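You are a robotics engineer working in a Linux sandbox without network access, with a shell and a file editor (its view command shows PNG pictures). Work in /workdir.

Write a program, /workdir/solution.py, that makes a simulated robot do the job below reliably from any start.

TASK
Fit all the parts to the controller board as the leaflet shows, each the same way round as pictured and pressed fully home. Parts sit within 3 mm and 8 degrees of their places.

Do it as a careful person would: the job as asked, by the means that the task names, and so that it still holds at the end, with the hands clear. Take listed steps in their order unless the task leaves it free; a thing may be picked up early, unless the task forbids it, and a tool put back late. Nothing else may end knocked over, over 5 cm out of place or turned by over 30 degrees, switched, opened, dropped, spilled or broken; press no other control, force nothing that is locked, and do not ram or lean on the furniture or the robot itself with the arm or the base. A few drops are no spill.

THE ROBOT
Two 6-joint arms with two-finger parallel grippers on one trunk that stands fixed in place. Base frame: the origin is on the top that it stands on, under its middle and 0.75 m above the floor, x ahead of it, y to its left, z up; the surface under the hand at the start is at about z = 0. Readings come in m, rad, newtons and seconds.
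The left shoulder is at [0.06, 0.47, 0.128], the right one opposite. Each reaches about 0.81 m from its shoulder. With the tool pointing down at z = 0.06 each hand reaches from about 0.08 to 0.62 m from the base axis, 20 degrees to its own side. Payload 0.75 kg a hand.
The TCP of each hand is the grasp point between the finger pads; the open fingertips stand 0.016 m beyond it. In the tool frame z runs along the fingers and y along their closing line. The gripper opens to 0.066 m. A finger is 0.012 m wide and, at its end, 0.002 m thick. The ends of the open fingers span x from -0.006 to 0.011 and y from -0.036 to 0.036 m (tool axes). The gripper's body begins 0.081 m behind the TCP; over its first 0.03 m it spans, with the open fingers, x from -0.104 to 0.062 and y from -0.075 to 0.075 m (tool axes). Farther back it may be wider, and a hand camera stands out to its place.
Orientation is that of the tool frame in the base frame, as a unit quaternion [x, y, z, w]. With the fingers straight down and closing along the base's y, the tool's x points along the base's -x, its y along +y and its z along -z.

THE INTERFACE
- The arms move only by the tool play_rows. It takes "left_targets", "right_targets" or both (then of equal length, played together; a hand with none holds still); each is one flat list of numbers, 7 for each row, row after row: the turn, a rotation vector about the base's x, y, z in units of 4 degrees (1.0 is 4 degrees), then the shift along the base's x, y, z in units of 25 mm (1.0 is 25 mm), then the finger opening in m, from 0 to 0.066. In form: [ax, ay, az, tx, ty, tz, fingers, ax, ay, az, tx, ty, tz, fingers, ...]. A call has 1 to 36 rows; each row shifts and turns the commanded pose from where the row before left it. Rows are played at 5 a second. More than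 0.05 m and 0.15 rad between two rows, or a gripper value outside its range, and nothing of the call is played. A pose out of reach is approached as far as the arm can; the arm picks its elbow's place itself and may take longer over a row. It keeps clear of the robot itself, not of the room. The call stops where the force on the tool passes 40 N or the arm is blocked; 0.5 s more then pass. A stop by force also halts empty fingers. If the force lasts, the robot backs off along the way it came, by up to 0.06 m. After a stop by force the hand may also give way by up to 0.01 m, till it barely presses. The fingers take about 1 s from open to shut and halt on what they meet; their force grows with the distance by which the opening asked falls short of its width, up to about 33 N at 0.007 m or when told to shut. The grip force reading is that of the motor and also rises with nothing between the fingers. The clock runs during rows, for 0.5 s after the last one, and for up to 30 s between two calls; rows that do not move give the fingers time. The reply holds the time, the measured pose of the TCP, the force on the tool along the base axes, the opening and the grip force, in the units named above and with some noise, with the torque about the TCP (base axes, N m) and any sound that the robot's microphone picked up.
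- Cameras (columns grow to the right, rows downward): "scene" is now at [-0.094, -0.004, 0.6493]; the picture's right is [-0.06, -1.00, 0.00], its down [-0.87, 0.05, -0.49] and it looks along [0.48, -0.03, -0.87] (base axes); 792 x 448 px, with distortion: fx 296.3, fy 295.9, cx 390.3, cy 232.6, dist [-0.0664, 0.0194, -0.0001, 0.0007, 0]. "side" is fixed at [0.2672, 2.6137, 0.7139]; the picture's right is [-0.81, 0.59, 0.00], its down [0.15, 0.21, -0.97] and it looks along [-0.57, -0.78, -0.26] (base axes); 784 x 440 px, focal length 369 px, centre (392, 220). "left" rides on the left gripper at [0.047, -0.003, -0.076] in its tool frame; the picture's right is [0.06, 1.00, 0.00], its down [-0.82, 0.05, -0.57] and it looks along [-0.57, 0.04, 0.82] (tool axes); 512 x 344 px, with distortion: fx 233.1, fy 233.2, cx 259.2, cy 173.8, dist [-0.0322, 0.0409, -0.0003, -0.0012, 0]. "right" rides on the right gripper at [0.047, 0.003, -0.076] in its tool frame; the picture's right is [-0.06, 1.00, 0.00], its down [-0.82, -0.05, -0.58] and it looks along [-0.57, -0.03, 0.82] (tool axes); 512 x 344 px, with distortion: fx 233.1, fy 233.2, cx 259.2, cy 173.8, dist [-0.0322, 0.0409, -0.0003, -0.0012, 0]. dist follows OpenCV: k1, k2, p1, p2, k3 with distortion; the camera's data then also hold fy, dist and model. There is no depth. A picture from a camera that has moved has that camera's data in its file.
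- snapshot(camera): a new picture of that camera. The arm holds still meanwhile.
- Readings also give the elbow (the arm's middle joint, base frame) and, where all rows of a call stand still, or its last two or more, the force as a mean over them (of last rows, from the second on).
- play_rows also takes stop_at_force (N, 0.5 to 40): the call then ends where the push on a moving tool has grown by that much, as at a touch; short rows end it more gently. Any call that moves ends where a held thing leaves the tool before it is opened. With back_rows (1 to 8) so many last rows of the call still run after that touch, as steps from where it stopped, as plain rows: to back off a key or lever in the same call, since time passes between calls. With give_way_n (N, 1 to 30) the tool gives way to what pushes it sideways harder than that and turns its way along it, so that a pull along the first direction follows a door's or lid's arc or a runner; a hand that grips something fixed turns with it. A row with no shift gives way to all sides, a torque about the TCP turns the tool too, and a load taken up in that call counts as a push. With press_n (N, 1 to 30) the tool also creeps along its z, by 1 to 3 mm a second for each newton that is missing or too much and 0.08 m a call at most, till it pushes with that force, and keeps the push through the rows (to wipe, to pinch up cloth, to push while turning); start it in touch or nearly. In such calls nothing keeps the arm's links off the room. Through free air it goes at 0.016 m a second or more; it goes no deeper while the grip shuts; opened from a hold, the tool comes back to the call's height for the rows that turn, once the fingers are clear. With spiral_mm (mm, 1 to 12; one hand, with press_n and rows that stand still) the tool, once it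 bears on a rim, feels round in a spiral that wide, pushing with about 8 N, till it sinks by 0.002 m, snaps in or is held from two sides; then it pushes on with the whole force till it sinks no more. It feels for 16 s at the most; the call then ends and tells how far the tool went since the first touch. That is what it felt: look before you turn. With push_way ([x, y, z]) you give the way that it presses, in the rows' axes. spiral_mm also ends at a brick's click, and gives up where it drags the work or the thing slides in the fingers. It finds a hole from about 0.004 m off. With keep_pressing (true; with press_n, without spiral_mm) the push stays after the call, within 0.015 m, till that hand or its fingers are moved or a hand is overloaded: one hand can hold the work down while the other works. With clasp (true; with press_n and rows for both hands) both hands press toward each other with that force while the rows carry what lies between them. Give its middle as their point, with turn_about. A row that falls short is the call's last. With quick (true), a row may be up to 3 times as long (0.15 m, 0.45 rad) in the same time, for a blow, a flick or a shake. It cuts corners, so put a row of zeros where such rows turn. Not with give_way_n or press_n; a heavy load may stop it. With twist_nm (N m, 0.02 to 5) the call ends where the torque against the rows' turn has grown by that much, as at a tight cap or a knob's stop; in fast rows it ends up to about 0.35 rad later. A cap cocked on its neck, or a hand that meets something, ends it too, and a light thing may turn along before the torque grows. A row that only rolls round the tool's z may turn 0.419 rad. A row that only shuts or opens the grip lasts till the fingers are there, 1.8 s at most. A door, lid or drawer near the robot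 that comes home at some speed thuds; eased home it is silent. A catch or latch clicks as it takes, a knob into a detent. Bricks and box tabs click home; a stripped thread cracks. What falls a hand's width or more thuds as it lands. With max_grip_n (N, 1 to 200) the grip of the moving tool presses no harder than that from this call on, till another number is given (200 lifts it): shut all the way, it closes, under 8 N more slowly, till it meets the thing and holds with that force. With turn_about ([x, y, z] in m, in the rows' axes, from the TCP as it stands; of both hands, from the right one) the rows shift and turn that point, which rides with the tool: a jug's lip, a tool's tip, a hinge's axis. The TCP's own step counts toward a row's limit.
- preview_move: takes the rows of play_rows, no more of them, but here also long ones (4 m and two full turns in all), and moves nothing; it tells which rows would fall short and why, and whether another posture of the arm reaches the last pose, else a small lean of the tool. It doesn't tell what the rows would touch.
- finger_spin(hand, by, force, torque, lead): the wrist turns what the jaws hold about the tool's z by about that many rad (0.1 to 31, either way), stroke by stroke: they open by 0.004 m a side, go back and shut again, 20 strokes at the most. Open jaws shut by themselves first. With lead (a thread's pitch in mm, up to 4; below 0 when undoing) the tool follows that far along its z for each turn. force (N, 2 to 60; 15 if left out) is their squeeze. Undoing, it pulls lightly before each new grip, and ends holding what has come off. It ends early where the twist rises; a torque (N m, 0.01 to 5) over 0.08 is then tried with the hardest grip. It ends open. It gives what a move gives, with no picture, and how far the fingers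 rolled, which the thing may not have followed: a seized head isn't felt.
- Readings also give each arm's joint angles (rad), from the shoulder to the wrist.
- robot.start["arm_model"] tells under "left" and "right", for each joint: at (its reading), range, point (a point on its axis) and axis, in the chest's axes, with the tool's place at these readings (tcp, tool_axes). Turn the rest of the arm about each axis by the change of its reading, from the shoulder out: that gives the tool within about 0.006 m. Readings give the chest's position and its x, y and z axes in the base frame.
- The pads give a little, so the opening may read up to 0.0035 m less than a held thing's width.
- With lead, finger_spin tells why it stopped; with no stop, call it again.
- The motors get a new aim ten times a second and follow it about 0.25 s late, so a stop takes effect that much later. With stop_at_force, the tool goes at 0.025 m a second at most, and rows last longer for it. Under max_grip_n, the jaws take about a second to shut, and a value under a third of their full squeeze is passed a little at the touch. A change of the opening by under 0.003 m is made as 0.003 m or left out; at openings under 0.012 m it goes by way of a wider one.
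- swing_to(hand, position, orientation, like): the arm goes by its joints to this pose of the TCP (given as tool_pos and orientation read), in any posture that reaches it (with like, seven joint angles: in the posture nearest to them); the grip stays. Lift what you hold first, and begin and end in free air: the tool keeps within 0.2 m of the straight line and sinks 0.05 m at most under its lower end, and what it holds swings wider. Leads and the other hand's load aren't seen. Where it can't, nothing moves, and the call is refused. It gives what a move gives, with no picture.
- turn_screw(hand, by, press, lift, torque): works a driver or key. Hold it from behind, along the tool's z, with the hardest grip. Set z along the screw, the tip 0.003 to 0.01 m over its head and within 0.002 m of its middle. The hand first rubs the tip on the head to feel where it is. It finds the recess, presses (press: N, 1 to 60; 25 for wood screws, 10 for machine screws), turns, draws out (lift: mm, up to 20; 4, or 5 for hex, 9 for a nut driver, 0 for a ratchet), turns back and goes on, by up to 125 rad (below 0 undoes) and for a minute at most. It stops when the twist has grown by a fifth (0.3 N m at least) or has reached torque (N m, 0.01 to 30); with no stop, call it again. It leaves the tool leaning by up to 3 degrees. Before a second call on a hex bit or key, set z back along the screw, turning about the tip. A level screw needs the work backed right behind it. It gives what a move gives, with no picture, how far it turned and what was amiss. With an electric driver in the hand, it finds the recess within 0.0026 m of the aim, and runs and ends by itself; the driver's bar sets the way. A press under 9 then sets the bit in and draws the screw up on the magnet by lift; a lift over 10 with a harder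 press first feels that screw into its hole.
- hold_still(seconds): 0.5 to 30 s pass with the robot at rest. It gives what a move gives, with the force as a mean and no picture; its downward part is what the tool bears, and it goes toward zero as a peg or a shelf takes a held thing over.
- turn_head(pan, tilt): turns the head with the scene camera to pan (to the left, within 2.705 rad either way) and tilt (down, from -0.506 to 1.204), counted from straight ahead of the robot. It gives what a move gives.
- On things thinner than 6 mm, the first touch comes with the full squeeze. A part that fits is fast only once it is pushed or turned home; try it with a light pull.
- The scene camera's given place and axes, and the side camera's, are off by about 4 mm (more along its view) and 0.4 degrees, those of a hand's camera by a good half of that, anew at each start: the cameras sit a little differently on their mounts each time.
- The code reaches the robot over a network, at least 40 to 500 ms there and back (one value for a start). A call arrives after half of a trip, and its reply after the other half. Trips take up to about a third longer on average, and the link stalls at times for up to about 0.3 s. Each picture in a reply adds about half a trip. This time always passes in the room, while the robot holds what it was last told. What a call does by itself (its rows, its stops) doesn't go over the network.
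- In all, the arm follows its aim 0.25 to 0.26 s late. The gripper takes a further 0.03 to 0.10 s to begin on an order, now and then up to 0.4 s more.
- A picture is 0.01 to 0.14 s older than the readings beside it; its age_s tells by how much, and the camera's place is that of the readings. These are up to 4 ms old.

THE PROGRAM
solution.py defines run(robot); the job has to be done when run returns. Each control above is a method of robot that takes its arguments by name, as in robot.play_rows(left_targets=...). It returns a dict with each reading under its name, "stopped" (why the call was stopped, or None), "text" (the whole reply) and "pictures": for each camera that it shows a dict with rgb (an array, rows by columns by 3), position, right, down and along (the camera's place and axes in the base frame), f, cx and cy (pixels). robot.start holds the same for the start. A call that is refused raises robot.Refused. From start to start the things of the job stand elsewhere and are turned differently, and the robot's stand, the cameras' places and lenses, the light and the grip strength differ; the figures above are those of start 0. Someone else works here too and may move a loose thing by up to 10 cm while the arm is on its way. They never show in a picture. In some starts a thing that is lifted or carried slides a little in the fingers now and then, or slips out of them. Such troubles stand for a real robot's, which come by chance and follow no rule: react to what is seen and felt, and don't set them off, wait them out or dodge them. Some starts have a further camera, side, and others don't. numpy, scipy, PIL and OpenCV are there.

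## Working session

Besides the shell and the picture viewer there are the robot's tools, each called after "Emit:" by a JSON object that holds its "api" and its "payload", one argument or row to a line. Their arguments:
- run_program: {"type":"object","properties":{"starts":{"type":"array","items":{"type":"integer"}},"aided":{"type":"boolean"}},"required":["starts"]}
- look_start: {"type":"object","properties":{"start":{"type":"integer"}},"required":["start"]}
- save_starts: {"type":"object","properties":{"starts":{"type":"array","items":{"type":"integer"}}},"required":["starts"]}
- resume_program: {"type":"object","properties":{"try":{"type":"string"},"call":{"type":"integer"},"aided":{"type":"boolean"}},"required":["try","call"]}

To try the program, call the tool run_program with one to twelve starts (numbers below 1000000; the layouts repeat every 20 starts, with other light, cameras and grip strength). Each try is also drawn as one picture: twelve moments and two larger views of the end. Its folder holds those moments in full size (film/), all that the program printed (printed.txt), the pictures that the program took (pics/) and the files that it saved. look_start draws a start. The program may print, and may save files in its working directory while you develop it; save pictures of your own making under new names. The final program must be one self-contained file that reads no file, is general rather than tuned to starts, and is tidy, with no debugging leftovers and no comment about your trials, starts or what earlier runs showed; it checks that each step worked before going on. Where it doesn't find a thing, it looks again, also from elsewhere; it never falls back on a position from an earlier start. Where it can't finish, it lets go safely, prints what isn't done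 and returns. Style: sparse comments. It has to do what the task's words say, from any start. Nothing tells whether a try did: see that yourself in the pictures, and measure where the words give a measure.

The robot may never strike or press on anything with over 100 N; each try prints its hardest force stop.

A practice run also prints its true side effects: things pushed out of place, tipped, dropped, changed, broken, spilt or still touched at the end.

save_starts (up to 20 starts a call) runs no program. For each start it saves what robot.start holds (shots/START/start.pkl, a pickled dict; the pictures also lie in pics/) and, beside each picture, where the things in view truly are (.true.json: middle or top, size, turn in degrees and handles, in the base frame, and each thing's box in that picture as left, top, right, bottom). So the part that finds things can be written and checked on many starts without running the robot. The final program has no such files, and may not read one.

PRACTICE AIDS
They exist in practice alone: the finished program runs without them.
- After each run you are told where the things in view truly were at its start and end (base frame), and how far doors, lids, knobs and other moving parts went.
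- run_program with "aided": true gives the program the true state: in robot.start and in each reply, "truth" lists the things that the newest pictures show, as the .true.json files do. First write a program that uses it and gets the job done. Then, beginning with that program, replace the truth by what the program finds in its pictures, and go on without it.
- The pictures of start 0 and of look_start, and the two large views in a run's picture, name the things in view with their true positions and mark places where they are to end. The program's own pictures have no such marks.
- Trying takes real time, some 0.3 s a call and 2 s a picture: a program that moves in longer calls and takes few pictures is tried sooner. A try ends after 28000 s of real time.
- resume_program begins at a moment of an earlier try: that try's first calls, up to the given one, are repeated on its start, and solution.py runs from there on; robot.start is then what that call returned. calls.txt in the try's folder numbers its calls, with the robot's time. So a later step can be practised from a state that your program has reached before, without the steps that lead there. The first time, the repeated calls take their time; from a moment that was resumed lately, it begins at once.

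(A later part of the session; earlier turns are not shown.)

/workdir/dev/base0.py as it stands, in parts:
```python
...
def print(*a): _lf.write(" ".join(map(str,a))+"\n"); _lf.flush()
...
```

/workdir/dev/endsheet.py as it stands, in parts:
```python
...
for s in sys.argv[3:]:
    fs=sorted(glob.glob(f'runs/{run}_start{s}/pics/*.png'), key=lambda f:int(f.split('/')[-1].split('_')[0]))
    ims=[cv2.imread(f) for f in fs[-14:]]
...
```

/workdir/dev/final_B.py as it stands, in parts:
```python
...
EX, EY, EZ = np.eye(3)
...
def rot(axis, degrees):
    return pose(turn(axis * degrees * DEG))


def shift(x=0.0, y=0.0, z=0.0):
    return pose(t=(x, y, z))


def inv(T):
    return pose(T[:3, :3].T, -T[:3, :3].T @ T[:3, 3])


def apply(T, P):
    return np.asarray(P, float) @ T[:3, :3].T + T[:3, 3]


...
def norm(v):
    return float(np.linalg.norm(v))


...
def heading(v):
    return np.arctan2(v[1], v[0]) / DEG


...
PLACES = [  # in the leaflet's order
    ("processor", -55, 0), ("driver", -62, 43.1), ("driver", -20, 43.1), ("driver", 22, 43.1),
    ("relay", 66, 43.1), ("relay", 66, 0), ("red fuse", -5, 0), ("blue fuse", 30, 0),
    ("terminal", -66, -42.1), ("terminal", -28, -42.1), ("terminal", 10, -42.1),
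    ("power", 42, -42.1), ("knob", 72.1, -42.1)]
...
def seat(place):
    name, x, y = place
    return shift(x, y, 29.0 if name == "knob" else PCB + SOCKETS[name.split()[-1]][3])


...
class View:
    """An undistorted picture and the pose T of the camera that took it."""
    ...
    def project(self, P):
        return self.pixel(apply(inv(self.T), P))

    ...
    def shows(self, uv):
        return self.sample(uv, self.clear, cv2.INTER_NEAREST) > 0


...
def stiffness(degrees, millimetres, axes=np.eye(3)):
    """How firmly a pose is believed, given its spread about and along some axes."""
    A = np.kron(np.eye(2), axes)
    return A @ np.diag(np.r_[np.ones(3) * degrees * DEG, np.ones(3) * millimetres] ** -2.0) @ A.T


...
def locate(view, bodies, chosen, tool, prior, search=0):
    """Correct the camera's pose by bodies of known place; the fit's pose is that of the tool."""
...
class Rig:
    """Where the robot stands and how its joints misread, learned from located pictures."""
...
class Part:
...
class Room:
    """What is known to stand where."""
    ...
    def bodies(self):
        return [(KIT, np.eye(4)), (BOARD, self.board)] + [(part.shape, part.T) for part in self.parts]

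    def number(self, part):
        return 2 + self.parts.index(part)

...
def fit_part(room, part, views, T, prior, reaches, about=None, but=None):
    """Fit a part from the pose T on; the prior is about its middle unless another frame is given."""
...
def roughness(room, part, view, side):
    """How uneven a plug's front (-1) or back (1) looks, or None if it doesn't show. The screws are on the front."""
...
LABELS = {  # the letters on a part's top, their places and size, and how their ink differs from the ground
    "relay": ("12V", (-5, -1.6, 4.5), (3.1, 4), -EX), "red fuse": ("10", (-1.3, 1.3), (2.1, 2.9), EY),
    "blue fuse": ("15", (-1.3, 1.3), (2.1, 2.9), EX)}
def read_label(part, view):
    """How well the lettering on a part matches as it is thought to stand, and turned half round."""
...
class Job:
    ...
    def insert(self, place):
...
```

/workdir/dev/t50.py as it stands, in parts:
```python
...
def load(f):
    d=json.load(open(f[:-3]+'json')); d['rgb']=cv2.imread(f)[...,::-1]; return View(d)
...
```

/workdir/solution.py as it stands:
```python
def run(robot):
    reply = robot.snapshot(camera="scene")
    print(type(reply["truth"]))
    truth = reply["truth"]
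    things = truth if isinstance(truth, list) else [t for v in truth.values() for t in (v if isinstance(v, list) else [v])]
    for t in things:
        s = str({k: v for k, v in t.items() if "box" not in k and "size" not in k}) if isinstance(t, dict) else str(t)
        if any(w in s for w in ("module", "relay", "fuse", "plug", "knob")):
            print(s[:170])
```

Emit:
{"api": "resume_program", "payload": {
  "try": "044_start2719",
  "call": 759,
  "aided": true
}}

```text
start 2719: the program ran to its end; ended at 1713 s after 1 calls; force stops 0; side effects: none; picture: runs/045_start2719/film.png
truly, at the start (base frame, m): processor module middle [0.39, 0.245, 0.008], turned 136.0 degrees; driver module middle [0.319, 0.139, 0.014], turned -55.0 degrees; driver module middle [0.358, 0.142, 0.014], turned 64.0 degrees; driver module middle [0.415, 0.14, 0.014], turned 51.0 degrees; plug-in relay middle [0.424, 0.019, 0.014], turned -100.0 degrees; plug-in relay middle [0.398, -0.355, 0.014], turned -4.0 degrees; blade fuse middle [0.296, 0.26, 0.002], turned 172.0 degrees; blade fuse middle [0.424, 0.089, 0.008], turned -176.0 degrees; terminal plug middle [0.287, -0.383, 0.007], turned -155.0 degrees; terminal plug middle [0.372, -0.209, 0.013], turned 92.0 degrees; terminal plug middle [0.36, -0.342, 0.013], turned -32.0 degrees; power plug middle [0.388, -0.401, 0.006], turned -177.0 degrees; controller board middle [0.325, -0.07, 0.023], turned -90.0 degrees; controller kit board middle [0.325, -0.07, 0.008], turned -90.0 degrees; test lead middle [0.372, 0.438, 0.009]; test lead middle [0.288, 0.437, 0.009]
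truly, at the end (base frame, m): processor module middle [0.324, -0.015, 0.033], turned -90.0 degrees; driver module middle [0.367, -0.05, 0.036], turned -90.0 degrees; driver module middle [0.367, -0.008, 0.036], turned -90.0 degrees; driver module middle [0.367, -0.092, 0.036], turned -90.0 degrees; plug-in relay middle [0.367, -0.136, 0.04], turned -90.0 degrees; plug-in relay middle [0.324, -0.136, 0.04], turned -90.0 degrees; blade fuse middle [0.324, -0.065, 0.034], turned -91.0 degrees; blade fuse middle [0.324, -0.1, 0.034], turned -91.0 degrees; terminal plug middle [0.282, -0.08, 0.035], turned -91.0 degrees; power plug middle [0.282, -0.112, 0.035], turned -91.0 degrees; speed knob middle [0.282, -0.142, 0.037], turned 18.0 degrees; test lead middle [0.204, 0.437, 0.009]; test lead middle [0.288, 0.437, 0.009]; test lead middle [0.372, 0.438, 0.009]; test lead middle [0.456, 0.438, 0.009]; banana plug middle [0.393, 0.56, 0.012], turned 0.0 degrees
<class 'list'>
{'name': 'processor module', 'centre': [0.324, -0.015, 0.033], 'yaw': -90.0, 'tilt': 1, 'foot_top_z': [0.025, 0.041]}
{'name': 'driver module', 'centre': [0.367, -0.05, 0.036], 'yaw': -90.0, 'tilt': 0, 'foot_top_z': [0.024, 0.048]}
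{'name': 'driver module', 'centre': [0.367, -0.008, 0.036], 'yaw': -90.0, 'tilt': 2, 'foot_top_z': [0.024, 0.048]}
{'name': 'driver module', 'centre': [0.367, -0.092, 0.036], 'yaw': -90.0, 'tilt': 0, 'foot_top_z': [0.024, 0.048]}
{'name': 'plug-in relay', 'centre': [0.367, -0.136, 0.04], 'yaw': -90.0, 'tilt': 1, 'foot_top_z': [0.024, 0.056]}
{'name': 'plug-in relay', 'centre': [0.324, -0.136, 0.04], 'yaw': -90.0, 'tilt': 2, 'foot_top_z': [0.024, 0.056]}
{'name': 'blade fuse', 'centre': [0.324, -0.065, 0.034], 'yaw': -91.0, 'tilt': 0, 'foot_top_z': [0.024, 0.043]}
{'name': 'blade fuse', 'centre': [0.324, -0.1, 0.034], 'yaw': -91.0, 'tilt': 0, 'foot_top_z': [0.024, 0.043]}
{'name': 'terminal plug', 'centre': [0.282, -0.08, 0.035], 'yaw': -91.0, 'tilt': 0, 'foot_top_z': [0.024, 0.046]}
{'name': 'terminal plug', 'centre': [0.282, -0.004, 0.035], 'yaw': -90.0, 'tilt': 0, 'foot_top_z': [0.024, 0.046]}
{'name': 'terminal plug', 'centre': [0.282, -0.042, 0.035], 'yaw': -91.0, 'tilt': 0, 'foot_top_z': [0.024, 0.046]}
{'name': 'power plug', 'centre': [0.282, -0.112, 0.035], 'yaw': -91.0, 'tilt': 1, 'foot_top_z': [0.024, 0.046]}
```

```bash
cd /workdir; cp solution.py dev/probe_end.py; cp dev/final_B.py solution.py; md5sum solution.py; ls -la --time-style=full-iso runs/045_start2719 | head; ls dev | tr '\n' ' '
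```

```text
36b04b2d355d29af10ae1b99546eb275  solution.py
total 1160
drwxr-xr-x   4 agent agent    4096 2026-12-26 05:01:04.017685204 +0000 .
drwxr-xr-x 160 agent agent    4096 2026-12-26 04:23:20.977685204 +0000 ..
-rw-r--r--   1 agent agent   16703 1970-01-01 00:00:00.000000000 +0000 calls.txt
drwxr-xr-x   2 agent agent    4096 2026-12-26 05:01:04.005685204 +0000 film
-rw-r--r--   1 agent agent 1138787 1970-01-01 00:00:00.000000000 +0000 film.png
drwxr-xr-x   2 agent agent    4096 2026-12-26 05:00:09.533372837 +0000 pics
-rw-r--r--   1 agent agent    1383 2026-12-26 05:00:09.561685204 +0000 printed.txt
-rw-r--r--   1 agent agent     486 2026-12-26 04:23:20.986364105 +0000 solution.py
004_start5.pkl 004_start7.pkl base0.py board.pkl data.py dbg.py devhead.py edit.py endsheet.py exp_a.py exp_all.py exp_b.py exp_c.py exp_d.py exp_drag.py exp_e.py exp_f.py exp_g.py exp_ident.py exp_m.py exp_n.py exp_p.py exp_q.py exp_r.py exp_s.py exp_smoke.py exp_survey.py exp_t.py faces.py final.py final_A.py final_B.py finger.pkl fitboard.py fitfinger.py fitparts.py gt0.pkl gt1.pkl gt12.pkl gt14.pkl gt15.pkl gt17.pkl gt19.pkl gt2.pkl gt4.pkl gt6.pkl gt8.pkl gt9.pkl kin0.py labels.pkl layouts.py lib.py lint.py mk.sh mont.py others.py part_blue.pkl part_driver.pkl part_power.pkl part_processor.pkl part_red.pkl part_relay.pkl part_terminal.pkl pk.py probe_end.py rp.py sfm.py sfm1.pkl sfm2.pkl sfm3.pkl src_032 src_039 src_041 src_043 t1.py t10.py t11.py t12.py t13.py t14.py t15.py t16.py t17.py t18.py t19.py t2.py t20.py t21.py t22.py t23.py t24.py t25.py t26.py t27.py t28.py t29.py t3.py t30.py t31.py t32.py t33.py t34.py t35.py t36.py t37.py t38.py t39.out t39.py t4.py t40.py t41.py t42.py t43.py t44.py t44a.out t44b.out t45.py t5.py t50.py t51.py t52.py t53.py t54.py t55.py t6.py t7.py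 t8.py t9.py 
```

```bash
cd /workdir; export OMP_NUM_THREADS=1; cat > dev/endcheck.py <<'E'
import sys,glob,json,cv2,numpy as np
sys.path.insert(0,'dev')
from final_B import *
run,s,y0=sys.argv[1],sys.argv[2],float(sys.argv[3]); want=[int(k) for k in sys.argv[4].split(',')]
fs=sorted(glob.glob(f'runs/{run}_start{s}/pics/*.png'), key=lambda f:int(f.split('/')[-1].split('_')[0]))
fs=[f for f in fs if 'left' in f or 'right' in f][::-1]
stand=rot(EZ,90)@shift(-324,-y0)
res={k:[] for k in want}; crops={}
for f in fs:
    if all(len(r)>=2 for r in res.values()): break
    p=json.load(open(f[:-4]+'.json')); p['rgb']=cv2.imread(f)[...,::-1]
    v=View(p); v.T=stand@v.T
    dark=cv2.morphologyEx((v.rgb.max(2)<75).astype(np.uint8),cv2.MORPH_OPEN,np.ones((25,25),np.uint8))
    v.clear=v.clear&(1-dark)
    todo=[k for k in want if len(res[k])<2 and v.shows(v.project(seat(PLACES[k])[:3,3][None]+np.array([[0,0,6.]])))[0] and norm(v.T[:3,3]-seat(PLACES[k])[:3,3])<190]
    if not todo: continue
    room=Room(Rig())
    try:
        for search in (25,12): fit=locate(v,room.bodies(),[0,1],v.T,stiffness(4,15),search)
    except Exception: continue
    if fit.quality<0.2: continue
    for pl in PLACES:
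        part=Part(pl[0],seat(pl)); room.parts.append(part)
    there=[room.number(q) for q in room.parts if fit_part(room,q,[v],q.T,stiffness(1,.5),(3,2)).quality>0.35]
    fit=locate(v,room.bodies(),[1]+[n for n in there if n-2 not in todo],v.T,stiffness(2,5),0)
    for k in todo:
        q=room.parts[k]
        g=fit_part(room,q,[v],q.T,stiffness(2,np.array([.4,.4,3])),(6,4,3,2,2))
        if g.quality<0.4 or g.support<12: continue
        M=inv(q.T)@g.T; way=''
        if q.name in LABELS: way='label as-pictured/turned %.2f/%.2f'%tuple(read_label(q,v))
        elif q.name in('processor','driver'): way='edges as-pictured/turned %.0f/%.0f'%tuple(fit_part(room,q,[v],q.T@rot(EZ,a),stiffness(1,1),(4,3,2,2)).support for a in(0,180))
        elif q.name!='knob': way=f'rough front/back {[roughness(room,q,v,sd) for sd in (-1,1)]}'
        res[k].append(1); print(s,PLACES[k],f.split('/')[-1],'q %.2f'%g.quality,'off',M[:3,3].round(1),'yaw %.1f'%heading(M[:3,0]),way)
        u,w=np.rint(v.project(apply(q.T,q.shape.centre)[None])[0]).astype(int)
        im=cv2.copyMakeBorder(v.rgb.astype(np.uint8)[...,::-1].copy(),70,70,70,70,0)[w:w+140,u:u+140]
        im=cv2.resize(im,(280,280),interpolation=cv2.INTER_CUBIC); cv2.putText(im,f'{s} {PLACES[k][0]} {PLACES[k][1]}',(3,14),0,.5,(0,255,255),1); crops.setdefault(k,im)
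print(s,'not measured:',[PLACES[k] for k in want if not res[k]])
row=[crops[k] for k in want if k in crops]; row+=[np.zeros((280,280,3),np.uint8)]*(6-len(row))
cv2.imwrite(f'/tmp/c{s}.png',np.hstack(row))
E
(timeout 250 python3 dev/endcheck.py 044 2012 30 0,1,4,5,11; timeout 250 python3 dev/endcheck.py 044 2416 -20 3,4,5,7,10,11) > /tmp/a.txt 2>&1 &
(timeout 250 python3 dev/endcheck.py 044 2517 30 1,2,6,7; timeout 250 python3 dev/endcheck.py 044 2618 30 1,4,5,11,12) > /tmp/b.txt 2>&1; wait; cat /tmp/a.txt /tmp/b.txt
python3 -c "
import cv2,numpy as np
cv2.imwrite('/tmp/c.png',np.vstack([cv2.imread(f'/tmp/c{s}.png') for s in (2012,2416,2517,2618)]))"
```

```text
2012 ('relay', 66, 43.1) 886_right.png q 0.66 off [ 0.3  0.5 -0.1] yaw 0.7 label as-pictured/turned 0.93/0.22
2012 ('relay', 66, 0) 886_right.png q 0.61 off [ 0.3  0.2 -0.8] yaw 1.0 label as-pictured/turned 0.93/0.24
2012 ('power', 42, -42.1) 886_right.png q 0.76 off [-0.2 -0.   1.8] yaw 0.2 rough front/back [None, None]
2012 ('relay', 66, 43.1) 874_right.png q 0.66 off [ 0.5  0.5 -0.3] yaw 0.8 label as-pictured/turned 0.93/0.23
2012 ('relay', 66, 0) 874_right.png q 0.56 off [ 0.2 -0.3  0.8] yaw 1.1 label as-pictured/turned 0.92/0.25
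2012 ('power', 42, -42.1) 874_right.png q 0.68 off [ 0.3 -0.   0.5] yaw 0.4 rough front/back [None, None]
2012 ('processor', -55, 0) 698_left.png q 0.58 off [-0.6  0.1  0.2] yaw -0.3 edges as-pictured/turned 112/47
2012 ('driver', -62, 43.1) 698_left.png q 0.60 off [-0.4 -0.4  0.4] yaw 0.1 edges as-pictured/turned 147/67
2012 ('processor', -55, 0) 687_left.png q 0.58 off [-0.8  0.1  0.3] yaw -0.2 edges as-pictured/turned 91/37
2012 ('driver', -62, 43.1) 687_left.png q 0.60 off [-0.4  0.  -0. ] yaw 0.2 edges as-pictured/turned 140/73
2012 not measured: []
2416 ('relay', 66, 43.1) 861_right.png q 0.70 off [ 0.6  0.2 -0.2] yaw -0.6 label as-pictured/turned 0.76/0.26
2416 ('relay', 66, 0) 861_right.png q 0.66 off [0.8 0.2 0.7] yaw -0.4 label as-pictured/turned 0.86/0.21
2416 ('terminal', 10, -42.1) 861_right.png q 0.53 off [ 0.3 -0.4 -0.1] yaw -0.6 rough front/back [None, None]
2416 ('power', 42, -42.1) 861_right.png q 0.51 off [ 0.  -0.1 -0.8] yaw 0.3 rough front/back [None, None]
2416 ('relay', 66, 43.1) 853_right.png q 0.69 off [ 0.4  0.3 -0.5] yaw -0.1 label as-pictured/turned 0.82/0.24
2416 ('relay', 66, 0) 853_right.png q 0.65 off [ 0.1  0.8 -0.1] yaw 0.1 label as-pictured/turned 0.88/0.22
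2416 ('terminal', 10, -42.1) 853_right.png q 0.48 off [ 0.5 -0.6  0.3] yaw -0.6 rough front/back [None, None]
2416 ('power', 42, -42.1) 853_right.png q 0.45 off [-0.   0.3 -0.6] yaw -1.0 rough front/back [0.06740484042517436, None]
2416 ('driver', 22, 43.1) 840_right.png q 0.65 off [-0.4 -0.7  0.4] yaw -0.3 edges as-pictured/turned 199/45
2416 ('blue fuse', 30, 0) 840_right.png q 0.53 off [0.1 0.  0.1] yaw 0.0 label as-pictured/turned 0.91/0.67
2416 ('driver', 22, 43.1) 829_right.png q 0.63 off [ 0.1 -0.3  0.3] yaw -0.5 edges as-pictured/turned 176/91
2416 ('blue fuse', 30, 0) 829_right.png q 0.53 off [ 0.3 -0.  -0.2] yaw 0.3 label as-pictured/turned 0.94/0.67
2416 not measured: []
2517 ('blue fuse', 30, 0) 747_right.png q 0.56 off [ 0.2  0.2 -0.3] yaw 0.5 label as-pictured/turned 0.92/0.65
2517 ('blue fuse', 30, 0) 738_right.png q 0.57 off [ 0.4  0.  -0.2] yaw 0.6 label as-pictured/turned 0.95/0.64
2517 ('red fuse', -5, 0) 705_right.png q 0.57 off [ 0.3  0.3 -0.3] yaw 0.4 label as-pictured/turned 0.91/0.58
2517 ('red fuse', -5, 0) 697_right.png q 0.53 off [ 0.3  0.1 -0.1] yaw 1.1 label as-pictured/turned 0.94/0.56
2517 ('driver', -20, 43.1) 694_right.png q 0.62 off [-0.2 -0.5  0.8] yaw -0.7 edges as-pictured/turned 145/81
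2517 ('driver', -62, 43.1) 666_left.png q 0.46 off [ 1.2  2.3 -0.4] yaw -1.0 edges as-pictured/turned 73/74
2517 ('driver', -62, 43.1) 604_left.png q 0.55 off [-0.4 -0.1 -0.1] yaw 0.3 edges as-pictured/turned 133/68
2517 ('driver', -20, 43.1) 483_right.png q 0.69 off [-0.2 -0.  -0.4] yaw -0.7 edges as-pictured/turned 209/69
2517 not measured: []
2618 ('relay', 66, 43.1) 752_right.png q 0.66 off [ 0.4  0.5 -0.1] yaw 0.1 label as-pictured/turned 0.92/0.23
2618 ('relay', 66, 0) 752_right.png q 0.59 off [ 0.4  0.2 -0.3] yaw 0.4 label as-pictured/turned 0.90/0.23
2618 ('power', 42, -42.1) 752_right.png q 0.69 off [-0.1  0.1  0.8] yaw 0.2 rough front/back [None, None]
2618 ('knob', 72.1, -42.1) 752_right.png q 0.66 off [ 0.4  0.  -0.9] yaw -0.0 
2618 ('relay', 66, 43.1) 743_right.png q 0.69 off [ 0.5  0.6 -0.4] yaw 0.3 label as-pictured/turned 0.89/0.22
2618 ('relay', 66, 0) 743_right.png q 0.57 off [ 0.2 -0.2  0.8] yaw 0.4 label as-pictured/turned 0.88/0.21
2618 ('power', 42, -42.1) 743_right.png q 0.63 off [0.2 0.  0.7] yaw 0.1 rough front/back [None, None]
2618 ('driver', -62, 43.1) 629_left.png q 0.62 off [ 0.1 -0.3  0.1] yaw 0.4 edges as-pictured/turned 107/45
2618 ('driver', -62, 43.1) 584_left.png q 0.59 off [-0.3 -0.5  0.3] yaw 0.1 edges as-pictured/turned 143/65
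2618 not measured: []
```

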